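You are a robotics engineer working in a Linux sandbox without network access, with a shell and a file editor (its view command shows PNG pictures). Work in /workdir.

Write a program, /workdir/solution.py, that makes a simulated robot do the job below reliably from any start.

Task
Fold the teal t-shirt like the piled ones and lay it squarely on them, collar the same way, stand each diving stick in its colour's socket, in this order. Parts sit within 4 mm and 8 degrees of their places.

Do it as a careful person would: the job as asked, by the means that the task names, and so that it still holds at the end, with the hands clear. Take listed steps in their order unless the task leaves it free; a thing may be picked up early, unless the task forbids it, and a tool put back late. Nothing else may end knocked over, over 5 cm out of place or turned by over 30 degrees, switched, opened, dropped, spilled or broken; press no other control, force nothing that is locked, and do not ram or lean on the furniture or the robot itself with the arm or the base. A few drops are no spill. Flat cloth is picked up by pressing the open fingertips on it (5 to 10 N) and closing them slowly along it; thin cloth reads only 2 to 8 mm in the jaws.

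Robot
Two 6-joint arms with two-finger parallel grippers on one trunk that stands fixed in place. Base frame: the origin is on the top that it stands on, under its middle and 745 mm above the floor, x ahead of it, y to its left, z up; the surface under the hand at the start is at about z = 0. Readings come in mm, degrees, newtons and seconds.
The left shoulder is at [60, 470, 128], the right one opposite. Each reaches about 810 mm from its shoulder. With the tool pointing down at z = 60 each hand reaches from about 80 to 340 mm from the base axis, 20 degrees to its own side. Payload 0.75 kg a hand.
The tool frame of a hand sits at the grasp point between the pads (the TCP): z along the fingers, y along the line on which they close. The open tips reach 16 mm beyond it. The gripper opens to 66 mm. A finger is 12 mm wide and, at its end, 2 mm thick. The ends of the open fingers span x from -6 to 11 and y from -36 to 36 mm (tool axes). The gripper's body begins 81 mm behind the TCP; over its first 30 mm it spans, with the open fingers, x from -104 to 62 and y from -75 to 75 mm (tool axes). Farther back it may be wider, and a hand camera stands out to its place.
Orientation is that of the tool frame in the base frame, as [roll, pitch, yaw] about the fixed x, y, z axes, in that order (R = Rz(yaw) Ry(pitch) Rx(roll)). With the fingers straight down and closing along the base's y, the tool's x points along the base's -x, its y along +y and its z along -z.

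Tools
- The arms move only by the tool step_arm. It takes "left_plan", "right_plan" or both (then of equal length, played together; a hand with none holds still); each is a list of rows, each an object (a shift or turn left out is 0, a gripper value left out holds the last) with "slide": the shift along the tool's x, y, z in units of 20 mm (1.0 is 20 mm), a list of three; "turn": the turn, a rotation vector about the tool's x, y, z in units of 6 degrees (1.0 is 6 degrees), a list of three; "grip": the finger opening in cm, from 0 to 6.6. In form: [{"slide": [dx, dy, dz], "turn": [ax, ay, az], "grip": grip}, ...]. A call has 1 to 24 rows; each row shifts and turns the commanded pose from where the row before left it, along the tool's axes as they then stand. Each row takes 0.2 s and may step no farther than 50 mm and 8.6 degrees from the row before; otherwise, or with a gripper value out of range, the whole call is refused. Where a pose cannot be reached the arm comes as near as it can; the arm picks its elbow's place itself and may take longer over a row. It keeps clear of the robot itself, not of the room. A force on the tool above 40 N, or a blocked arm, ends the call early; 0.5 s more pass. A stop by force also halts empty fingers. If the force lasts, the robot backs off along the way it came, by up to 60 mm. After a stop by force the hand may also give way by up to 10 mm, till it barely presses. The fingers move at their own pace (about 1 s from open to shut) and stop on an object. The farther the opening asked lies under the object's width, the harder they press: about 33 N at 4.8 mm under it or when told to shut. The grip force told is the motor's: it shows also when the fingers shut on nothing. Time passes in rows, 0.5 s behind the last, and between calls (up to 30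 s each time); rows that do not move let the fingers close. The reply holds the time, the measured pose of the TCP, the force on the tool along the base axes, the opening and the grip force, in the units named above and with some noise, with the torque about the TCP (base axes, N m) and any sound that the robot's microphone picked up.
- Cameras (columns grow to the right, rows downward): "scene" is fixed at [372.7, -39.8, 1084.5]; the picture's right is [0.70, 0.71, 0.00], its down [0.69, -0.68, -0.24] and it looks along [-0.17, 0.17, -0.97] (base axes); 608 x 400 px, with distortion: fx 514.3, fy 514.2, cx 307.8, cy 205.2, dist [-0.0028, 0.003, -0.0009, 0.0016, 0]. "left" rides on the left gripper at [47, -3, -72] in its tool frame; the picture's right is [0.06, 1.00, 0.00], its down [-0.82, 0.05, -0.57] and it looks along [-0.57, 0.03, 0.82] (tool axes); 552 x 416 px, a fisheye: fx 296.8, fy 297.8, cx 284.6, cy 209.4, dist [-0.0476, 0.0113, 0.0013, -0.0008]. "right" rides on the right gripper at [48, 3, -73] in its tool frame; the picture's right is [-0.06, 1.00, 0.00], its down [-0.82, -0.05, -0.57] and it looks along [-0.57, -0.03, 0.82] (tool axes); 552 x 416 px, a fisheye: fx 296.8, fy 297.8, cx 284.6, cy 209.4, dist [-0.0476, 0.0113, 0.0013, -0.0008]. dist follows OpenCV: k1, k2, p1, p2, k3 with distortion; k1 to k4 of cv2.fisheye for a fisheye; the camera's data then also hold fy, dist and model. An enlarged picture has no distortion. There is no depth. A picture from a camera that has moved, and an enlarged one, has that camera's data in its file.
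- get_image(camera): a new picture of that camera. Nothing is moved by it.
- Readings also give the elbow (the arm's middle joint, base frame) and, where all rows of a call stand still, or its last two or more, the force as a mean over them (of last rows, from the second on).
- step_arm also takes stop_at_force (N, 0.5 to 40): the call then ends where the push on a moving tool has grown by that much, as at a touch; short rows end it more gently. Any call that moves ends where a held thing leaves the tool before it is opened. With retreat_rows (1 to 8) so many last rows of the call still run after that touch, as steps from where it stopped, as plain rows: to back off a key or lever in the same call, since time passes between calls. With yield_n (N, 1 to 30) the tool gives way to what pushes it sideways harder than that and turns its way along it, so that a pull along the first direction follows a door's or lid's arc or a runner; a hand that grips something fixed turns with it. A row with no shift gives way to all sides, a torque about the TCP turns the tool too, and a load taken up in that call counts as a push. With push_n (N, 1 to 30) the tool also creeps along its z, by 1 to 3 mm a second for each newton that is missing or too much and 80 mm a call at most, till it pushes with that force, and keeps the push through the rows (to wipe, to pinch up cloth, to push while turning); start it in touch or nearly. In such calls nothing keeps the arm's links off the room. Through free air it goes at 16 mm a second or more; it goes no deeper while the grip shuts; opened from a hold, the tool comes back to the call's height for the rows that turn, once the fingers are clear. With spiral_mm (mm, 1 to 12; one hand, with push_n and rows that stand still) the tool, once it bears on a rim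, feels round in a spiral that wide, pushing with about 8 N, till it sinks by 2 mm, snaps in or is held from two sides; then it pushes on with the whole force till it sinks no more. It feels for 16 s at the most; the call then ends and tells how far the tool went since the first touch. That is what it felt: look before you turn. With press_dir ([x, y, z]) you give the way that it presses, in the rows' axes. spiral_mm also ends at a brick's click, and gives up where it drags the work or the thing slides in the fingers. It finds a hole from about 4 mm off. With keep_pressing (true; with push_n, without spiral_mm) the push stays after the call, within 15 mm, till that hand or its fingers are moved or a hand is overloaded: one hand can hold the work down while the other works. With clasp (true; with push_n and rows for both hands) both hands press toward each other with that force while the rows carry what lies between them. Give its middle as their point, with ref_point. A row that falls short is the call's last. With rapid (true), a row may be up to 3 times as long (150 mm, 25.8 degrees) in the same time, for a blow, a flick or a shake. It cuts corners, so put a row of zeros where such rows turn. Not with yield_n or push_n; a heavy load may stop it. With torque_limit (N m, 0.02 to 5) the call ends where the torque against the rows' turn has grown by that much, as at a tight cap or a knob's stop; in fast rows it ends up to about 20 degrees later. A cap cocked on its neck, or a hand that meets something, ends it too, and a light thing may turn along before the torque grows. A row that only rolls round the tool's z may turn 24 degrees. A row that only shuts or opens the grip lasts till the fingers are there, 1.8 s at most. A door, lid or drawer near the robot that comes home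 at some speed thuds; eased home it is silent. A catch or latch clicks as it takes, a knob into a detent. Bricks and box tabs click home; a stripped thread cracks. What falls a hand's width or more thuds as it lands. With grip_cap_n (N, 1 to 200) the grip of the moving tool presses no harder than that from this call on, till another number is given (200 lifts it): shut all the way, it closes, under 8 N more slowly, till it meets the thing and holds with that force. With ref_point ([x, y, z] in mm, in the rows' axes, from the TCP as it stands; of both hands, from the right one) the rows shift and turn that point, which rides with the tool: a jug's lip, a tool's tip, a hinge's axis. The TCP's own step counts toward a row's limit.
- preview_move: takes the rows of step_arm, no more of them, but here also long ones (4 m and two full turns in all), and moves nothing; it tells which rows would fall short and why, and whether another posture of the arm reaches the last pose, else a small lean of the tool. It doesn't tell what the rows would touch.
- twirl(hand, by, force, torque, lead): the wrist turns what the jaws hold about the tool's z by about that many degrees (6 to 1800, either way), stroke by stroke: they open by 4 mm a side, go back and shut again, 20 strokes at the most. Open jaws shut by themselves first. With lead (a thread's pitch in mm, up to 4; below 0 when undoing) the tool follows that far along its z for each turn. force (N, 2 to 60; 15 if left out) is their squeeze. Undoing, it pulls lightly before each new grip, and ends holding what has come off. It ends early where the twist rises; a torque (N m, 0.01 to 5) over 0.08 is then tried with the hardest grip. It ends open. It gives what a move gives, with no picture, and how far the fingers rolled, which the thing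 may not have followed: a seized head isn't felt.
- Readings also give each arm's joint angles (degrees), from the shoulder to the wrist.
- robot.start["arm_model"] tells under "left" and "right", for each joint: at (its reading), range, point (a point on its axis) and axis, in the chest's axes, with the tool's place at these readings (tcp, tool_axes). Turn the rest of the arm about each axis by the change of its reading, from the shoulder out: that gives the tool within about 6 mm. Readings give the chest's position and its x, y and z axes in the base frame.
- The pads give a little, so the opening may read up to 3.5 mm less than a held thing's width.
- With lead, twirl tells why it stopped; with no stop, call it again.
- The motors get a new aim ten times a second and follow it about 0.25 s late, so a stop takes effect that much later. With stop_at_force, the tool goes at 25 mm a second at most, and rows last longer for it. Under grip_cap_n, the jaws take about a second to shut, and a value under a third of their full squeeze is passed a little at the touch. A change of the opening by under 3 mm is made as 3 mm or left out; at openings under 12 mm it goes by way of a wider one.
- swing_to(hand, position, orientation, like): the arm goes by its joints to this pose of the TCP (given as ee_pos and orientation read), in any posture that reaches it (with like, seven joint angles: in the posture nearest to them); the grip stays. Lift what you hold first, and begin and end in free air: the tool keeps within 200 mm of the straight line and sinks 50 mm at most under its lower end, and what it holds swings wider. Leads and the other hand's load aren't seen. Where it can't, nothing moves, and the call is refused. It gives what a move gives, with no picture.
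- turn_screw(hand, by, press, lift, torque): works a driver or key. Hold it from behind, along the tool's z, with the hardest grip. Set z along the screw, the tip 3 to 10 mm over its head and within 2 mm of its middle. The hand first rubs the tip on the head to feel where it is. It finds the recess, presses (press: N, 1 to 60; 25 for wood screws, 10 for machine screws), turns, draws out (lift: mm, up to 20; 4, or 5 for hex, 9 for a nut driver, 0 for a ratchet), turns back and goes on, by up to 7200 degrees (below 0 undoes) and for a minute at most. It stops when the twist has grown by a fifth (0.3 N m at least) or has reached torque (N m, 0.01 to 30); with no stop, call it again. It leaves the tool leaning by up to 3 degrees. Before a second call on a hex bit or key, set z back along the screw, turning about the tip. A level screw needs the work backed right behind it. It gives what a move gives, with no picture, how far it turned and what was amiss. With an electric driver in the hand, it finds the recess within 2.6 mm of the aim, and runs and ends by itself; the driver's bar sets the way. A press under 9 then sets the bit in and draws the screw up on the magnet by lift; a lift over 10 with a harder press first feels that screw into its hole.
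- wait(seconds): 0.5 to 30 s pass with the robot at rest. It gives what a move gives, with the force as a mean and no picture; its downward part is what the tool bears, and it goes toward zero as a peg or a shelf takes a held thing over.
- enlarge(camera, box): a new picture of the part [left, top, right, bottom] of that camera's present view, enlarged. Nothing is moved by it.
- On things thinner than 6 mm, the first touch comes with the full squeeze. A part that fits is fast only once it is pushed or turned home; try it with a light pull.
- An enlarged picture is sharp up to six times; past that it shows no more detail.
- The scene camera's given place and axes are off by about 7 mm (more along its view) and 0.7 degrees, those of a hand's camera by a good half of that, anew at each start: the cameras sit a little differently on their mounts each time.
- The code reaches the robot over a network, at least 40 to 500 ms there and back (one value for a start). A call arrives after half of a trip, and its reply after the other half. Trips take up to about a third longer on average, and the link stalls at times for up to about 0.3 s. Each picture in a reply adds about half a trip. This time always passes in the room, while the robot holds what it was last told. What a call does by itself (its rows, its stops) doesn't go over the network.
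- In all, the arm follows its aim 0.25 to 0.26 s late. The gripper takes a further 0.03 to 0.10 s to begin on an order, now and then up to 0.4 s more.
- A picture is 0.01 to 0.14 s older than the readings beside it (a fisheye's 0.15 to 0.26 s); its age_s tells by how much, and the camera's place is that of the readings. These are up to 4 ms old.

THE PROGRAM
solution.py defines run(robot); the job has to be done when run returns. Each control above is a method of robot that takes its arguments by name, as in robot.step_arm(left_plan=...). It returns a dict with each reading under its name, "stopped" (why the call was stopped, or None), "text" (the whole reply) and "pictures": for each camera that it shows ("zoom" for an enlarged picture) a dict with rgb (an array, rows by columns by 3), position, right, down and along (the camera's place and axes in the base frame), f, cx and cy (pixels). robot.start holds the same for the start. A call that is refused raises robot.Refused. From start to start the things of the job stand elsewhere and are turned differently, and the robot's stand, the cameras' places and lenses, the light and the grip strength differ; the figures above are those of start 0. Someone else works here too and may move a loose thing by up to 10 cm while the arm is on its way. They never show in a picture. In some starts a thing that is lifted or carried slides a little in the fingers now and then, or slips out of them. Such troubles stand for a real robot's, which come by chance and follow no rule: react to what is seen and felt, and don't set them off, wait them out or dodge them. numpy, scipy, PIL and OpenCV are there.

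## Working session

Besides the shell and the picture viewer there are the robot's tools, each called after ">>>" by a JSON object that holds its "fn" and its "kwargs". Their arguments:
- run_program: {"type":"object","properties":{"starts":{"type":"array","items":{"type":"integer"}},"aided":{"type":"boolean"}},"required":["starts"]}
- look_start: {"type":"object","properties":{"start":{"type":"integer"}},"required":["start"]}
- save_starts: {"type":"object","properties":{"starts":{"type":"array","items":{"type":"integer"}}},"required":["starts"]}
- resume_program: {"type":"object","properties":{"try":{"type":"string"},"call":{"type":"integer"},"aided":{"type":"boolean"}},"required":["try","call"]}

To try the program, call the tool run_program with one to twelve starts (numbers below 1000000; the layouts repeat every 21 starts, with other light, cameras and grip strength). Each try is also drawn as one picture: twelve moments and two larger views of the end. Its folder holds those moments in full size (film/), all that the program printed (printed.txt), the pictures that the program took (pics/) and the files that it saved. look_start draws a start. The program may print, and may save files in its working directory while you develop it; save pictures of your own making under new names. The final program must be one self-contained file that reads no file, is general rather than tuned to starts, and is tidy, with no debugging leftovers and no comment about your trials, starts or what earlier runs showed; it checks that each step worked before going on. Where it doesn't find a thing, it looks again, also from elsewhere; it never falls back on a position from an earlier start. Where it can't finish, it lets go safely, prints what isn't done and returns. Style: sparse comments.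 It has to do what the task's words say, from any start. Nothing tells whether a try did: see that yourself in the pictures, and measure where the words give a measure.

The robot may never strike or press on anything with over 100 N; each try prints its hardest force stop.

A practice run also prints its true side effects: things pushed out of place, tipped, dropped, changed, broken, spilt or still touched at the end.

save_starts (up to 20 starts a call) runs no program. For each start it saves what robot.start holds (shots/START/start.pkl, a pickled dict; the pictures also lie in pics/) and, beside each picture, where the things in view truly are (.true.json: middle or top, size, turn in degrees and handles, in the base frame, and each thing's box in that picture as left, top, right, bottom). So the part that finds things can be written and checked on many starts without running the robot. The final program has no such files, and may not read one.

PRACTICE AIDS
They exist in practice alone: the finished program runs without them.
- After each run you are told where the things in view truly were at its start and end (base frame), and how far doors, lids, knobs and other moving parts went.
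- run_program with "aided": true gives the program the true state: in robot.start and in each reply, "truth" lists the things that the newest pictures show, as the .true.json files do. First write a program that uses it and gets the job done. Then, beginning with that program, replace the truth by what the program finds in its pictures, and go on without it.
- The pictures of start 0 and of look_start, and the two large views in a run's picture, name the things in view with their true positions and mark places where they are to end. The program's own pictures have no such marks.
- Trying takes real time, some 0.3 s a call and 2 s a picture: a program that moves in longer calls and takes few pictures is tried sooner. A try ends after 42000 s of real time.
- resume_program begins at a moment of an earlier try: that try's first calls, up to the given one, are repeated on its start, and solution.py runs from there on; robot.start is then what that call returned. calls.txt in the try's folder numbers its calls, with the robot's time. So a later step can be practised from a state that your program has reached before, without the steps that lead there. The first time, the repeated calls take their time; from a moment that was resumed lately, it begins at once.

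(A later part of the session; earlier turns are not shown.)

```bash
cd /workdir/dev && wc -l src/*.py && cat src/a_core.py
```

```text
  482 src/a_core.py
  131 src/b_marks.py
  224 src/c_sight.py
  170 src/d_cloth.py
  367 src/e_shirt.py
  336 src/f_sticks.py
   36 src/z_main.py
 1746 total
"""Fold the teal t-shirt onto the pile, then stand the diving sticks in their sockets.

Lengths are in mm, angles in degrees, places in the robot's base frame.
"""
import itertools

import cv2
import numpy as np
from scipy.ndimage import map_coordinates
from scipy.optimize import least_squares
from scipy.spatial.distance import cdist
from scipy.spatial.transform import Rotation
import os, pickle, time  #D


class Trouble(Exception):
    """A step that could not be carried out."""


# ---------------------------------------------------------------- geometry

def vec(*v):
    return np.array(v[0] if len(v) == 1 else v, float)


UP = vec(0, 0, 1)
TOOL = vec([[0, 0, 1], [0, 1, 0], [-1, 0, 0]])
TIP = 16.0
norm = np.linalg.norm


def unit(v):
    return vec(v) / (norm(v) + 1e-12)


def at(p, z):
    return vec(p[0], p[1], z)


def heading(v):
    return np.degrees(np.arctan2(v[1], v[0]))


def bearing(angle):
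    return vec(np.cos(np.radians(angle)), np.sin(np.radians(angle)))


def left_of(v):
    return vec(-v[1], v[0])


def wrap(angle, period=360):
    return (angle + period / 2) % period - period / 2


def spin(axis, angle):
    c, s = np.cos(np.radians(angle)), np.sin(np.radians(angle))
    if axis == "x":
        return np.array([[1, 0, 0], [0, c, -s], [0, s, c]])
    if axis == "y":
        return np.array([[c, 0, s], [0, 1, 0], [-s, 0, c]])
    return np.array([[c, -s, 0], [s, c, 0], [0, 0, 1]])


def turned(rotvec):
    return cv2.Rodrigues(np.radians(rotvec))[0]


def turn_between(a, b):
    """Rotation vector from frame a to frame b, in the axes of a."""
    return np.degrees(cv2.Rodrigues(a.T @ b)[0].ravel())


def aim(azimuth, dip, roll=0.0):
    """Tool frame pointing to an azimuth and below level; at roll 0 the camera is underneath."""
    return spin("z", azimuth) @ spin("y", dip) @ spin("x", roll) @ TOOL


def blend(a, b, t):
    return a[0] + (b[0] - a[0]) * t, a[1] @ turned(turn_between(a[1], b[1]) * t)


def along_path(poses, t):
    i = min(int(t * (len(poses) - 1)), len(poses) - 2)
    return blend(poses[i], poses[i + 1], t * (len(poses) - 1) - i)


def by_tips(tips, frame):
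    return vec(tips) - frame[:, 2] * TIP, frame


def tips_of(pose):
    return pose[0] + pose[1][:, 2] * TIP


class Frame:
    """A place and a direction on the table; s runs along the direction and w to its left."""

    def __init__(self, origin, angle):
        self.origin, self.angle = vec(origin[:2]), float(angle)
        self.axes = vec(bearing(angle), bearing(angle + 90))

    def place(self, s, w):
        return self.origin + vec(s, w) @ self.axes

    def places(self, points):
        return self.origin + vec(points) @ self.axes

    def local(self, points):
        return (vec(points)[..., :2] - self.origin) @ self.axes.T


# ---------------------------------------------------------------- arms

def clearance(pose, points, opening):
    """Least distance of the points from the gripper's body and fingers."""
    x, y, z = ((points - pose[0]) @ pose[1]).T
    y, back = np.abs(y), np.clip(-z + TIP, 0, 97) / 97
    body = np.maximum.reduce([-104 - x, x - 62, y - 75, z + 81, -260 - z])
    camera = np.maximum.reduce([np.abs(x - 47) - 18, y - 20, np.abs(z + 76) - 16])
    fingers = np.maximum.reduce([np.abs(x - 2) - 9 - 16 * back, y - opening / 2 - 3 - 40 * back,
                                 opening / 2 - 8 - y, z - TIP, -81 - z])
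    return min(body.min(), camera.min(), fingers.min() + 8)


HULL = vec([(x, y, z) for z in (-81, -125) for x in (-104, -50, 5, 62) for y in (-75, -38, 0, 38, 75)
            if x in (-104, 62) or abs(y) == 75]
           + [(x * i + 2, y * j, z) for x, y, z in ((10, 32, -20), (15, 50, -55), (50, 50, -200))
              for i in (1, -1) for j in (1, -1)] + [(65, 20, -64), (65, -20, -64)])


def hull_of(places, frames):
    return places[..., None, :] + HULL @ np.swapaxes(frames, -1, -2)


class Arm:
    """Kinematics of one arm. `error` holds its joint offsets and its camera's mounting error."""

    UPPER, FORE, HAND, BEND = 305.9, 300.0, 199.7, 11.3
    LOW = vec(-172, -101, 6, -172, -101, -172)
    HIGH = vec(172, 67, 174, 172, 122, 172)
    LEEWAY = sorted(itertools.product(range(-60, 61, 4), range(-80, 81, 10)), key=lambda o: abs(o[0]) + abs(o[1]))

    def __init__(self, name, start):
        self.name = name
        self.shoulder = vec(start["chest position"]) + start["arm_model"][name]["point"][1]
        self.mirror = np.diag([1.0, -1.0 if name == "left" else 1.0, 1.0])
        self.error = np.zeros(12)

    def forward(self, q):
        base, lean = spin("z", q[0]), np.radians(q[1] + self.BEND)
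        fore = base @ spin("y", q[1] + q[2] - 90)
        frame = fore @ spin("x", q[3]) @ spin("y", q[4]) @ spin("x", q[5]) @ TOOL
        p = base @ vec(np.sin(lean), 0, np.cos(lean)) * self.UPPER
        p += fore[:, 0] * self.FORE + frame[:, 2] * self.HAND
        return self.shoulder + self.mirror @ p, self.mirror @ frame @ self.mirror

    def solve(self, places, frames):
        """Joint angles of stacked poses with the wrist bent either way, and which of these are in range."""
        frames = self.mirror @ frames @ self.mirror
        x, y, z = ((places - self.shoulder) @ self.mirror - frames[..., 2] * self.HAND).T
        r, waist = np.hypot(x, y), np.arctan2(y, x)
        d = np.hypot(r, z)
        lean = np.arctan2(r, z) - np.arccos(np.clip(
            (self.UPPER ** 2 + d * d - self.FORE ** 2) / (2 * self.UPPER * d), -1, 1))
        rise = np.arctan2(z - self.UPPER * np.cos(lean), r - self.UPPER * np.sin(lean))
        cw, sw, cr, sr = np.cos(waist), np.sin(waist), np.cos(rise), np.sin(rise)
        fore = vec([[cw * cr, sw * cr, sr], [-sw, cw, 0 * r], [-cw * sr, -sw * sr, cr]]).transpose(2, 0, 1)
        m = (fore @ frames @ TOOL.T).transpose(1, 2, 0)
        lean -= np.radians(self.BEND)
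        q = np.degrees([[waist, lean, np.pi / 2 - lean - rise, np.arctan2(s * m[1, 0], -s * m[2, 0]),
                         s * np.arccos(np.clip(m[0, 0], -1, 1)), np.arctan2(s * m[0, 1], s * m[0, 2])]
                        for s in (1, -1)]).transpose(0, 2, 1)
        return q, ((q >= self.LOW) & (q <= self.HIGH)).all(2) & (110 < d) & (d < self.UPPER + self.FORE - 9) & (r > 60)

    def inverse(self, pose, near=np.zeros(6)):
        q, ok = self.solve(pose[0][None], pose[1][None])
        return min(q[ok], key=lambda q: np.abs(q - near)[3:] @ [2, 1, 1], default=None)

    def shifted(self, pose, q, offsets):
        """A pose that rides on the tool at joint angles q, once these are changed by offsets."""
        (p0, f0), (p1, f1) = self.forward(q), self.forward(q + offsets)
        return p1 + f1 @ f0.T @ (pose[0] - p0), f1 @ f0.T @ pose[1]

    def toward(self, p):
        return heading(vec(p[:2]) - self.shoulder[:2])

    def distance(self, p):
        return norm(vec(p[:2]) - self.shoulder[:2])

    def comfortable(self, places, frames):
        """Joint angles of stacked poses, and which of them leave some room at every joint."""
        q, ok = self.solve(places, frames)
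        plain = np.abs(q[..., 3]).argmin(0), np.arange(len(places))
        q, ok = q[plain], ok[plain]
        _, _, elbow, roll, bend, twist = np.abs(q).T
        return q, ok & (elbow < 166) & (bend < 118) & (twist < 160) & ((bend > 18) | (roll < 8))

    def room(self, places, frames):
        """How far the hand and the forearm keep from the mast, and the hand from the arm's own foot."""
        hull = hull_of(places, frames)
        mast = norm(hull[..., :2], axis=-1) - np.where(hull[..., 2] < 130, 48, 22)
        foot = norm(hull[..., :2] - self.shoulder[:2], axis=-1) - np.where(hull[..., 2] < 200, 62, 0)
        tips, body = ((places + frames[..., 2] * z - at(self.shoulder, 0))[..., None, :] for z in (TIP, -100))
        spare = np.minimum(norm(body[..., :2], axis=-1) - 170 - np.minimum(norm((tips - body)[..., :2], axis=-1) / 2, 27),
                           norm(tips[..., :2], axis=-1) - 145)
        low = 8 + 2 * spare + 3 * np.maximum(body[..., 2] - 190, 0)
        wrist = (places - frames[..., 2] * self.HAND - self.shoulder)[..., None, :2]
        forearm = norm(self.shoulder[:2] + wrist * np.linspace(0.6, 1, 11)[:, None], axis=-1) - 52
        return np.concatenate([mast, foot, low, forearm], -1).min(-1)

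    def easy(self, pose, room=40):
        return self.comfortable(pose[0][None], pose[1][None])[1][0] and self.room(*pose) > room

    def reaches(self, pose):
        out = at(bearing(self.toward(pose[0])), 0)
        return self.inverse((pose[0] - out * 10, pose[1])) is not None and self.room(pose[0] + out * 10, pose[1]) > 0

    def nearest(self, pose, near):
        """The pose itself or, out of reach, one that leans and shifts as little as it must; and its joints."""
        out = at(bearing(self.toward(pose[0])), 0)
        for lean, shift in self.LEEWAY:
            option = pose[0] + out * shift, turned(np.cross(UP, out) * lean) @ pose[1]
            q = self.inverse(option, near)
            if q is not None:
                return option, q
        raise Trouble(f"the {self.name} hand cannot reach {pose[0].round()}")

    def route(self, q, start, end):
        """Poses from start to end: straight where the joints and the mast allow it, else in a bow or by the joints."""
        steps = np.linspace(0, 1, int(4 + norm(end[0] - start[0]) / 20 + norm(turn_between(start[1], end[1])) / 5))[1:]
        places, frames = (vec(part) for part in zip(*(blend(start, end, t) for t in steps)))
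        needed = min(30, self.room(*start) - 4, self.room(*end) - 4)
        for bow in (0, 50, 100, 150):
            bowed = places + np.outer(np.sin(steps * np.pi), (bow, 0, 0))
            if self.room(bowed, frames).min() < needed:
                continue
            now = q
            for i, (options, ok) in enumerate(zip(*(np.swapaxes(a, 0, 1) for a in self.solve(bowed, frames)))):
                step = min(options[ok], key=lambda o: np.abs(o - now).max(), default=None)
                if step is not None and (np.abs(step - now).max() < 30 or max(abs(now[4]), abs(step[4])) < 12):
                    now = step
                elif i > 1:
                    break
            else:
                return list(zip(bowed, frames)), now
        goal = self.nearest(end, q)[1]
        return [self.forward(q + (goal - q) * t) for t in np.linspace(0, 1, 31)[1:]], goal


# ---------------------------------------------------------------- pictures

WOOD = vec(155, 125, 90)
COLOURS = {  # hue range, least saturation
    "pink": (315, 352, 0.33), "red": (354, 373, 0.55), "yellow": (38, 62, 0.60),
    "green": (85, 145, 0.33), "blue": (215, 245, 0.35), "purple": (255, 300, 0.35),
    "teal": (160, 208, 0.27),
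}
FINGER = vec([3, 30, 19], [12, 30, 19], [12, 38, 19], [18, 80, -45], [-20, 85, -81], [-20, 33, -65], [-8, 30, 0])


class Grid:
    """A top view's raster: rows run along x, columns along y."""

    def __init__(self, low, high, step):
        self.low, self.step = vec(low[:2]), step
        self.xy = np.stack(np.meshgrid(np.arange(low[0], high[0], step), np.arange(low[1], high[1], step),
                                       indexing="ij"), -1)
        self.shape = self.xy.shape[:2]

    def places(self, pixels):
        return self.low + vec(pixels).reshape(-1, 2)[:, ::-1] * self.step

    def pixels(self, places):
        return (((vec(places)[..., :2] - self.low) / self.step)[..., ::-1]).round().astype(np.int32)

    def fill(self, polygon):
        return cv2.fillPoly(np.zeros(self.shape, np.uint8), [self.pixels(polygon)], 1) > 0

    def disc(self, diameter):
        return cv2.getStructuringElement(cv2.MORPH_ELLIPSE, (int(diameter / self.step) | 1,) * 2)

    def outlines(self, mask):
        found = cv2.findContours(mask.astype(np.uint8), cv2.RETR_EXTERNAL, cv2.CHAIN_APPROX_NONE)[0]
        return [self.places(c) for c in sorted(found, key=cv2.contourArea, reverse=True)]


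class View:
    """A hand camera's picture, with the fingers masked out."""

    def __init__(self, picture, arm, q, tool, opening=66):
        self.picture, self.arm, self.q = picture, arm, q
        self.given = vec(picture["position"]), np.column_stack([picture[k] for k in ("right", "down", "along")])
        self.clear = np.zeros(picture["rgb"].shape[:2], np.uint8)
        cv2.circle(self.clear, (round(picture["cx"]), round(picture["cy"])), round(picture["f"]), 1, -1)
        self.clear[[0, -1]] = self.clear[:, [0, -1]] = 0
        edge = np.vstack([np.linspace(a, b, 8) for a, b in zip(FINGER, np.roll(FINGER, -1, 0))])
        edge[:, 1] -= (66 - opening) / 2
        for side in (1, -1):
            outline = self.pixels(tool[0] + (edge * [1, side, 1]) @ tool[1].T, self.given)
            cv2.fillPoly(self.clear, [outline.round().astype(np.int32)], 0)
        self.rgb = picture["rgb"].astype(np.float32)

    def pose(self, error=None):
        error = self.arm.error if error is None else error
        p, frame = self.arm.shifted(self.given, self.q, error[:6])
        return p + frame @ error[6:9], frame @ turned(error[9:])

    def pixels(self, points, pose=None):
        p, frame = pose or self.pose()
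        x, y, z = ((vec(points).reshape(-1, 3) - p) @ frame).T
        r = np.hypot(x, y) + 1e-9
        angle = np.minimum(np.arctan2(r, z), 1.7)
        scale = angle * np.polyval([*self.picture["dist"][3::-1], 1], angle ** 2) / r
        return np.column_stack([x * scale * self.picture["f"] + self.picture["cx"],
                                y * scale * self.picture["fy"] + self.picture["cy"]])

    def sample(self, points):
        """The colours seen at a raster of places, and which of them are in sight."""
        uv = self.pixels(points).astype(np.float32).reshape(*points.shape[:2], 2)
        return (cv2.remap(self.rgb, uv, None, cv2.INTER_LINEAR),
                cv2.remap(self.clear, uv, None, cv2.INTER_NEAREST) > 0)

    def top(self, grid, z):
        return self.sample(np.dstack([grid.xy, np.full(grid.shape, z)]))

    def balance(self, gain):
        """White-balance on the table's wood, or with the given gain where little of it shows."""
        rgb, seen = self.top(Grid((120, -700), (500, 600), 10), 0)
        hue, saturation, value = cv2.cvtColor(rgb, cv2.COLOR_RGB2HSV).transpose(2, 0, 1)
        wood = seen & (np.abs(hue - 32) < 12) & (np.abs(saturation - 0.42) < 0.2) & (value > 60) & (value < 250)
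        if wood.sum() > 300:
            gain = WOOD / np.median(rgb[wood], 0)
        self.rgb = (self.rgb * gain).astype(np.float32)
        return gain


def coloured(rgb, name, strictness=1.0):
    hue, saturation, value = cv2.cvtColor(rgb, cv2.COLOR_RGB2HSV).transpose(2, 0, 1)
    low, high, least = COLOURS[name]
    return ((hue - low) % 360 < high - low) & (saturation > least * strictness) & (value > 22)


def tidy(mask, grid, specks, gaps):
    mask = cv2.morphologyEx(mask.astype(np.uint8), cv2.MORPH_OPEN, grid.disc(specks))
    return cv2.morphologyEx(mask, cv2.MORPH_CLOSE, grid.disc(gaps)) > 0


def measure(outline):
    """Middle, long direction, length, width and area of an outline's convex hull."""
    hull = cv2.convexHull(outline.astype(np.float32))
    m = cv2.moments(hull)
    if m["m00"] < 1:
        return outline[0], vec(1, 0), 0.0, 0.0, 0.0
    along = bearing(heading((m["mu20"] - m["mu02"], 2 * m["mu11"])) / 2)
    return (vec(m["m10"], m["m01"]) / m["m00"], along, np.ptp(outline @ along),
            np.ptp(outline @ left_of(along)), m["m00"])


# ---------------------------------------------------------------- robot

class Rig:
    """Moves the hands and takes pictures. Poses are true ones, corrected by the arms' calibration."""

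    def __init__(self, robot):
        self.robot, self.last = robot, robot.start
        self.arms = {name: Arm(name, robot.start) for name in ("left", "right")}
        self.gain = {name: np.ones(3) for name in self.arms}
        self.calls, self.t0, self.truth = 0, time.time(), {t['name']: t for t in robot.start.get('truth', [])}  #D

    def log(self, *a):  #D
        with open('log.txt', 'a') as f:  #D
            print(f'[{self.calls} t={self.last["t"]} r={time.time() - self.t0:.0f}]', *[np.round(x, 1).tolist() if isinstance(x, (np.ndarray, float)) else x for x in a], file=f)  #D

    def state(self, tag, hands=('left', 'right')):  #D
        self.log(tag, *[f"{h[0]}:{tips_of(self.pose(h)).round().astype(int).tolist()} F{self.force(h).round().astype(int).tolist()} w{self.width(h)} g{self.last[h + '_grasp_force']}" for h in hands], (self.last['stopped'] or '')[:200])  #D

    def joints(self, hand):
        return np.delete(vec(self.last[hand + "_joint angles"]), 2)

    def read_pose(self, hand):
        roll, pitch, yaw = self.last[hand + "_orientation"]
        return vec(self.last[hand + "_ee_pos"]), spin("z", yaw) @ spin("y", pitch) @ spin("x", roll)

    def pose(self, hand):
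        arm = self.arms[hand]
        return arm.shifted(self.read_pose(hand), self.joints(hand), arm.error[:6])

    def tips(self, hand):
        return tips_of(self.pose(hand))

    def width(self, hand):
        return self.last[hand + "_width"]

    def force(self, hand):
        return vec(self.last[hand + "_contact_force"])

    def step(self, plans, **options):
        """Play rows; tells whether they ran to their end."""
        for i in range(0, len(next(iter(plans.values()))), 24):
            self.last = self.robot.step_arm(**{h + "_plan": rows[i:i + 24] for h, rows in plans.items()}, **options)
            self.calls += 1  #D
            self.truth.update({t['name']: t for t in self.last.get('truth', [])})  #D
            if self.last["stopped"]:
                self.state('STOP', plans)  #D
                return False
        return True

    def move(self, left=None, right=None, stride=47, rest=0, **options):
        """Take each hand through its waypoints (place, frame[, opening]); both keep in step."""
        ways = {h: w if isinstance(w, list) else [w] for h, w in (("left", left), ("right", right)) if w is not None}
        if not ways:
            return True
        for hand in ways:
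            self.unlock(hand)
        start, tracks, openings, share = {h: self.read_pose(h) for h in ways}, {}, {}, np.linspace(0, 1, 25)[1:]
        for hand, points in ways.items():
            arm, q, track = self.arms[hand], self.joints(hand), [start[hand]]
            for point in points:
                end, goal = arm.nearest(point[:2], q)
                if norm(end[0] - point[0]) + norm(turn_between(end[1], point[1])) > 5: self.log('   nudged', hand, point[0], end[0], norm(turn_between(end[1], point[1])))  #D
                path, q = arm.route(q, track[-1], arm.shifted(end, goal, -arm.error[:6]))
                track += [along_path(track[-1:] + path, t) for t in share]
            tracks[hand], openings[hand] = track, [point[2:] for point in points]
        cost = np.max([[max(norm(a[0] - b[0]) / stride, norm(turn_between(a[1], b[1])) / 8.0, 1e-5)
                        for a, b in zip(track, track[1:])] for track in tracks.values()], 0)
        spent = np.r_[0, np.cumsum(cost)]
        times = np.interp(np.linspace(0, spent[-1], int(spent[-1]) + 2)[1:], spent, np.linspace(0, 1, len(spent)))
        plans = {}
        for hand, track in tracks.items():
            poses = [start[hand]] + [along_path(track, t) for t in times]
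            plans[hand] = [row(a[1].T @ (b[0] - a[0]), turn_between(a[1], b[1]),
                               *openings[hand][int(t * len(openings[hand]) - 1e-6)])
                           for a, b, t in zip(poses, poses[1:], times)] + [row()] * rest
        return self.step(plans, **options)

    def unlock(self, hand):
        """An elbow that has snapped straight only comes free in a move by the joints."""
        arm, q = self.arms[hand], self.joints(hand)
        if q[2] < arm.BEND + 3:
            self.log('UNLOCK', hand, q)  #D
            q[1:3] = q[1] - 35, 55
            place, frame = arm.forward(q)
            self.last = self.robot.swing_to(hand=hand, position=place.tolist(), like=np.insert(q, 2, 0).tolist(),
                                            orientation=Rotation.from_matrix(frame).as_euler("xyz", True).tolist())

    def settle(self, tolerance, tries, **goals):
        """Make up for the joints' sag and friction."""
        for _ in range(tries):
            off = {h: goal[:2] for h, goal in goals.items() if norm(self.pose(h)[0] - goal[0]) > tolerance}
            if not off or not self.move(**off):
                break

    def grip(self, hands, opening, rows=3):
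        return self.step({h: [row(opening=opening)] * rows for h in hands})

    def look(self, hand):
        r = self.robot.get_image(camera=hand)  #D
        self.calls += 1  #D
        self.truth.update({t['name']: t for t in r.get('truth', [])})  #D
        picture = r["pictures"][hand]  #D
        picture = self.robot.get_image(camera=hand)["pictures"][hand]  #F
        view = View(picture, self.arms[hand], self.joints(hand), self.read_pose(hand), self.width(hand))
        self.gain[hand] = view.balance(self.gain[hand])
        pickle.dump((picture, hand, self.joints(hand), self.read_pose(hand), self.arms[hand].error, self.gain[hand], self.truth, self.width(hand)), open(f'v{self.calls:03d}.pkl', 'wb'))  #D
        return view


def row(slide=(0, 0, 0.02), turn=(0, 0, 0), opening=None):
    step = {"slide": [float(x) / 20 for x in slide], "turn": [float(x) / 6 for x in turn]}
    return step if opening is None else {**step, "grip": float(opening) / 10}


def viewing_pose(arm, target, distance, swing=0.0, slant=0.0, roll=0.0):
    """Tool pose that has the target in the part of the picture that the fingers leave free.

    The line of sight leans by slant from the vertical, away from the shoulder turned by swing.
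    """
    azimuth = arm.toward(target) + swing
    sight = aim(azimuth, 90 - slant, roll)
    frame = sight @ spin("y", 15)
    return vec(target) - sight[:, 2] * distance - frame @ vec(47, 0, -72), frame
```

```bash
cd /workdir/dev && cat src/d_cloth.py && cat src/z_main.py
```

```text
# ---------------------------------------------------------------- handling cloth

DIPS = (-10, 5, 20, 30, 38, 44, 50, 56, 62, 70, 80, 90, 100, 110, 125, 140, 155, 170)
LEANS = vec(list(itertools.product(range(-60, 61, 15), DIPS, range(-80, 81, 20))))
LEAN_FRAMES = vec([aim(twist, dip) @ spin("x", side) for twist, dip, side in LEANS])
V = dict(trail=40, over=32, sleeve=135)  #D


class Upset(Trouble):
    """The cloth has slipped, or is not where it was seen."""


def off_pile(pile, points):
    s, w = np.moveaxis(pile.local(points), -1, 0)
    return np.maximum(np.abs(s - PILE_LENGTH / 2) - PILE_LENGTH / 2, np.abs(w) - PILE_WIDTH / 2)


class Hands:
    """Pinches cloth, carries it and lets it go. Places are those of the fingertips.

    A grip is a point of the cloth's edge and the direction along which the fingers are to close.
    """

    def __init__(self, rig, pile, refuge):
        self.rig, self.pile, self.refuge = rig, pile, refuge

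    def spot(self, shirt, edge, depth):
        """Where to pinch: that far inside the edge, or farther, so as not to straddle the pile's side."""
        for more in range(0, 60, 4):
            p = shirt.inset(edge, depth + more)
            if not -14 < off_pile(self.pile, p) < 22:
                break
        return at(p, PILE_TOP * (off_pile(self.pile, p) < 0))

    def attitudes(self, hand, path, azimuths, partner=None, last_axis=None):
        """Cost and tool frames of the smoothest clear way along a path that begins with a pinch."""
        arm, steps, total, before = self.rig.arms[hand], [], None, None
        for i, tips in enumerate(path):
            frames = spin("z", azimuths[i]) @ LEAN_FRAMES
            places = tips - frames[..., 2] * TIP
            q, ok = arm.comfortable(places, frames)
            hull = hull_of(places, frames)
            gaps = [arm.room(places, frames) - 8, (hull[..., 2] - PILE_TOP * (off_pile(self.pile, hull) < 12)).min(1)]
            if partner is not None:
                gaps.append((((tips + partner[i]) / 2 - hull) @ unit(partner[i] - tips)).min(1) + 10)
            cost = ((((LEANS - (0, 90, 0)) / (25, 45, 40 if i else 1)) ** 2).sum(1) + 200 * ~ok + 100 * (gaps[0] < 0)
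                    + (np.maximum(22 - vec(gaps), 0) ** 2).sum(0) / 30 + np.maximum(42 - q[:, 2], 0) ** 2 / 40)
            if last_axis is not None and i == len(path) - 1:
                cost += 25 * ((frames[..., 2] - last_axis) ** 2).sum(1)
            keep = np.argsort(cost)[:400]
            state = np.c_[q[keep, 3:] / 35, frames[keep].reshape(-1, 9) * 2]
            sums = total[:, None] + cdist(before, state, "sqeuclidean") if i else np.zeros((1, len(keep)))
            steps.append((frames[keep], sums.argmin(0)))
            total, before = sums.min(0) + cost[keep], state
        chosen, k = [], total.argmin()
        for frames, links in reversed(steps):
            chosen.insert(0, frames[k])
            k = links[k]
        return total.min(), chosen

    def transport(self, shirt, grips, legs, opening, depth, trail=0.0, stride=35):
        """Pinch, follow each leg's waypoints (a place for each hand), and let go.

        At the end the fingers point back along the way by trail, so that the pinched cloth unrolls ahead.
        """
        path, ends = [vec([self.spot(shirt, edge, depth) + UP * 6 for edge, _ in grips.values()])], [1]
        for leg in legs:
            for point in vec(leg).reshape(len(leg), -1, 3):
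                path += list(np.linspace(path[-1], point, int(norm(point - path[-1], axis=1).max() / 70) + 2)[1:])
            ends.append(len(path))
        path = vec(path)
        line = heading((path[:, 0] - path[:, -1]).T)
        last_axis = aim(heading((path[-3] - path[-1])[0]), 90 - trail)[:, 2] if trail else None
        poses = {}
        for k, (hand, (_, closing)) in enumerate(grips.items()):
            partner = path[:, 1 - k] if len(grips) > 1 else None
            cost, frames = min((self.attitudes(hand, path[:, k], closing + flip + line - line[0], partner, last_axis)
                                for flip in (90, -90)), key=lambda option: option[0])
            poses[hand] = [by_tips(p, frame) for p, frame in zip(path[:, k], frames)]
            self.rig.log('  plan', hand, 'cost', cost, 'dips', [round(np.degrees(np.arcsin(-f[2, 2]))) for f in frames], 'trail', trail and round(np.degrees(np.arcsin(frames[-1][:2, 2] @ unit(last_axis[:2])))))  #D
        self.pinch(shirt, grips, {h: poses[h][0][1] for h in grips}, opening, depth)
        for i, j in zip(ends, ends[1:]):
            self.carry({h: [(p + UP * 5 * (i == 1), f) for p, f in poses[h][i:j]] for h in grips},
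                       stride=stride, rest=3 * (j < len(path)))
        self.rig.settle(6, 1, **{h: poses[h][-1] for h in grips})
        self.rig.log('   goal', *[path[-1, k] for k in range(len(grips))], 'off', *[self.rig.tips(h) - path[-1, k] for k, h in enumerate(grips)])  #D
        self.release(list(grips), opening * 0.75)

    def pinch(self, shirt, grips, frames, opening, depth):
        rig, seen = self.rig, {}

        def lowered(hand, cloth):
            frame = frames[hand]
            return by_tips(self.spot(cloth, grips[hand][0], depth) + UP * (2 + 9 * abs(frame[2, 0])), frame)

        if not all(rig.arms[hand].reaches(lowered(hand, shirt)) for hand in grips):
            raise Upset("the cloth lies out of reach")
        for hand in sorted(grips, reverse=True):
            p, frame = lowered(hand, shirt)
            rig.move(**{hand: (p - frame[:, 2] * 40 + UP * 45, frame, opening)}, rest=1)
            seen[hand] = revised(shirt, rig.look(hand), shirt.height)
            rig.log('  hover', hand, 'edge off', seen[hand].depth(grips[hand][0]), 'shift', (lowered(hand, seen[hand])[0] - p)[:2])  #D
            if abs(seen[hand].depth(grips[hand][0])) > 26:
                self.withdraw(list(seen))
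                raise Upset("the shirt has been moved")
        empty = list(grips)
        for _ in range(3):
            poses = {hand: lowered(hand, seen[hand]) for hand in empty}
            rig.move(**{h: [(p + UP * 25, frame, opening), (p, frame)] for h, (p, frame) in poses.items()})
            for hand, (p, _) in poses.items():
                rig.log('   want', hand, tips_of(poses[hand]), 'at', rig.tips(hand))  #D
                self.close_on(hand, p, opening)
            empty = [hand for hand in empty if not self.holds(hand)]
            if not empty:
                return
            depth, opening = depth + 7, min(opening + 14, 60)
            rig.grip(empty, opening, 1)
            rig.move(**{hand: (rig.pose(hand)[0] + UP * 30, frames[hand]) for hand in empty})
        self.release(list(grips), opening)
        raise Upset("the fingers did not take the cloth")

    def close_on(self, hand, goal, opening):
        """Press the open fingertips on the cloth and close them along it."""
        rig = self.rig
        here, frame = rig.pose(hand)
        off = at(goal - here, 0)
        rows = [row(frame.T @ off * min(1, 15 / (norm(off) + 1e-9)))] + [row()] * (4 + int(abs(here[2] - goal[2]) / 6))
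        rows += [row(((-1) ** i, 0, 0), opening=opening * i / 4) for i in (3, 2, 1, 0)]
        done = rig.step({hand: rows}, push_n=6, press_dir=(frame.T @ -UP).tolist())
        rig.state('shut', [hand])  #D
        if not done or rig.last[hand + "_grasp_force"] < 3:
            rig.grip([hand], 0, 1)
            rig.state('shut again', [hand])  #D

    def holds(self, hand):
        return 0.9 < self.rig.width(hand) < 20

    def carry(self, poses, **options):
        done = self.rig.move(**poses, **options)
        self.rig.state('carried', poses)  #D
        if not done or not all(self.holds(hand) for hand in poses):
            self.put_down(list(poses))
            raise Upset("the shirt slipped out of the fingers")

    def put_down(self, hands):
        """Lay what still hangs from a hand on the free part of the table, with the held corner drawn out."""
        rig, holding = self.rig, [hand for hand in hands if self.holds(hand)][-1:]
        self.release([hand for hand in hands if hand not in holding], 40)
        for hand in holding:
            height, toward = rig.tips(hand)[2], rig.arms[hand].toward(self.refuge)
            if height > 150:
                rig.move(**{h: park(rig, h) for h in hands if h != hand})
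                rig.move(**{hand: [by_tips(at(self.refuge + bearing(toward) * ahead, z), aim(toward, dip))
                                   for ahead, z, dip in ((60, height + 60, 25), (20, 160, 40), (-110, 60, 55))]})
            self.release([hand], 40)

    def release(self, hands, opening):
        if hands:
            self.rig.grip(hands, opening, 1)
            self.withdraw(hands)

    def withdraw(self, hands):
        away = {}
        for hand in hands:
            p, frame = self.rig.pose(hand)
            back = p - frame[:, 2] * 25 + UP * 25
            away[hand] = [(back, frame), (at(back - frame[:, 2] * 30, max(back[2] + 40, 160)), frame, 66)]
        self.rig.move(**away)


# ---------------------------------------------------------------- the job

def stand_clear(rig):
    """Open the fingers and take both hands out of the way."""
    for hand in ("right", "left"):
        p, frame = rig.pose(hand)
        if rig.width(hand) < 30:
            rig.grip([hand], 40, 1)
        rig.move(**{hand: [(at(p, max(p[2], 240)), frame), park(rig, hand)]})


def run(robot):
    rig, marks, shirt = Rig(robot), {}, None
    V.update(VARIANTS.get(int(os.getcwd().split('start')[-1]) % 21, {})); rig.log(V)  #D
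    for part in ("t-shirt", "diving sticks"):
        try:
            marks = marks or calibrate(rig)
            if part == "t-shirt":
                shirt = ShirtJob(rig, marks)
                shirt.run()
            else:
                StickJob(rig, marks, shirt and shirt.pile).run()
        except (Trouble, robot.Refused) as trouble:
            rig.log('TROUBLE', trouble)  #D
            print(f"Not done ({part}): {trouble}")
        except Exception as e:  #D
            import traceback; rig.log(traceback.format_exc()); print('EXC', repr(e)[:100], [(x.name, x.lineno) for x in traceback.extract_tb(e.__traceback__)][-2:])  #D
        stand_clear(rig)
    rig.log('END', [(n, t.get('centre'), t.get('tilt')) for n, t in rig.truth.items()])  #D


VARIANTS = {k: dict(trail=t, over=o, sleeve=z) for k, (t, o, z) in {  #D
    0: (40, 32, 135), 3: (0, 32, 135), 4: (40, 26, 135), 5: (0, 26, 110), 7: (40, 38, 110), 10: (40, 32, 110),  #D
    11: (0, 38, 135), 12: (40, 26, 110), 13: (40, 32, 150), 14: (0, 32, 150), 17: (40, 32, 135), 20: (0, 32, 110)}.items()}  #D
```

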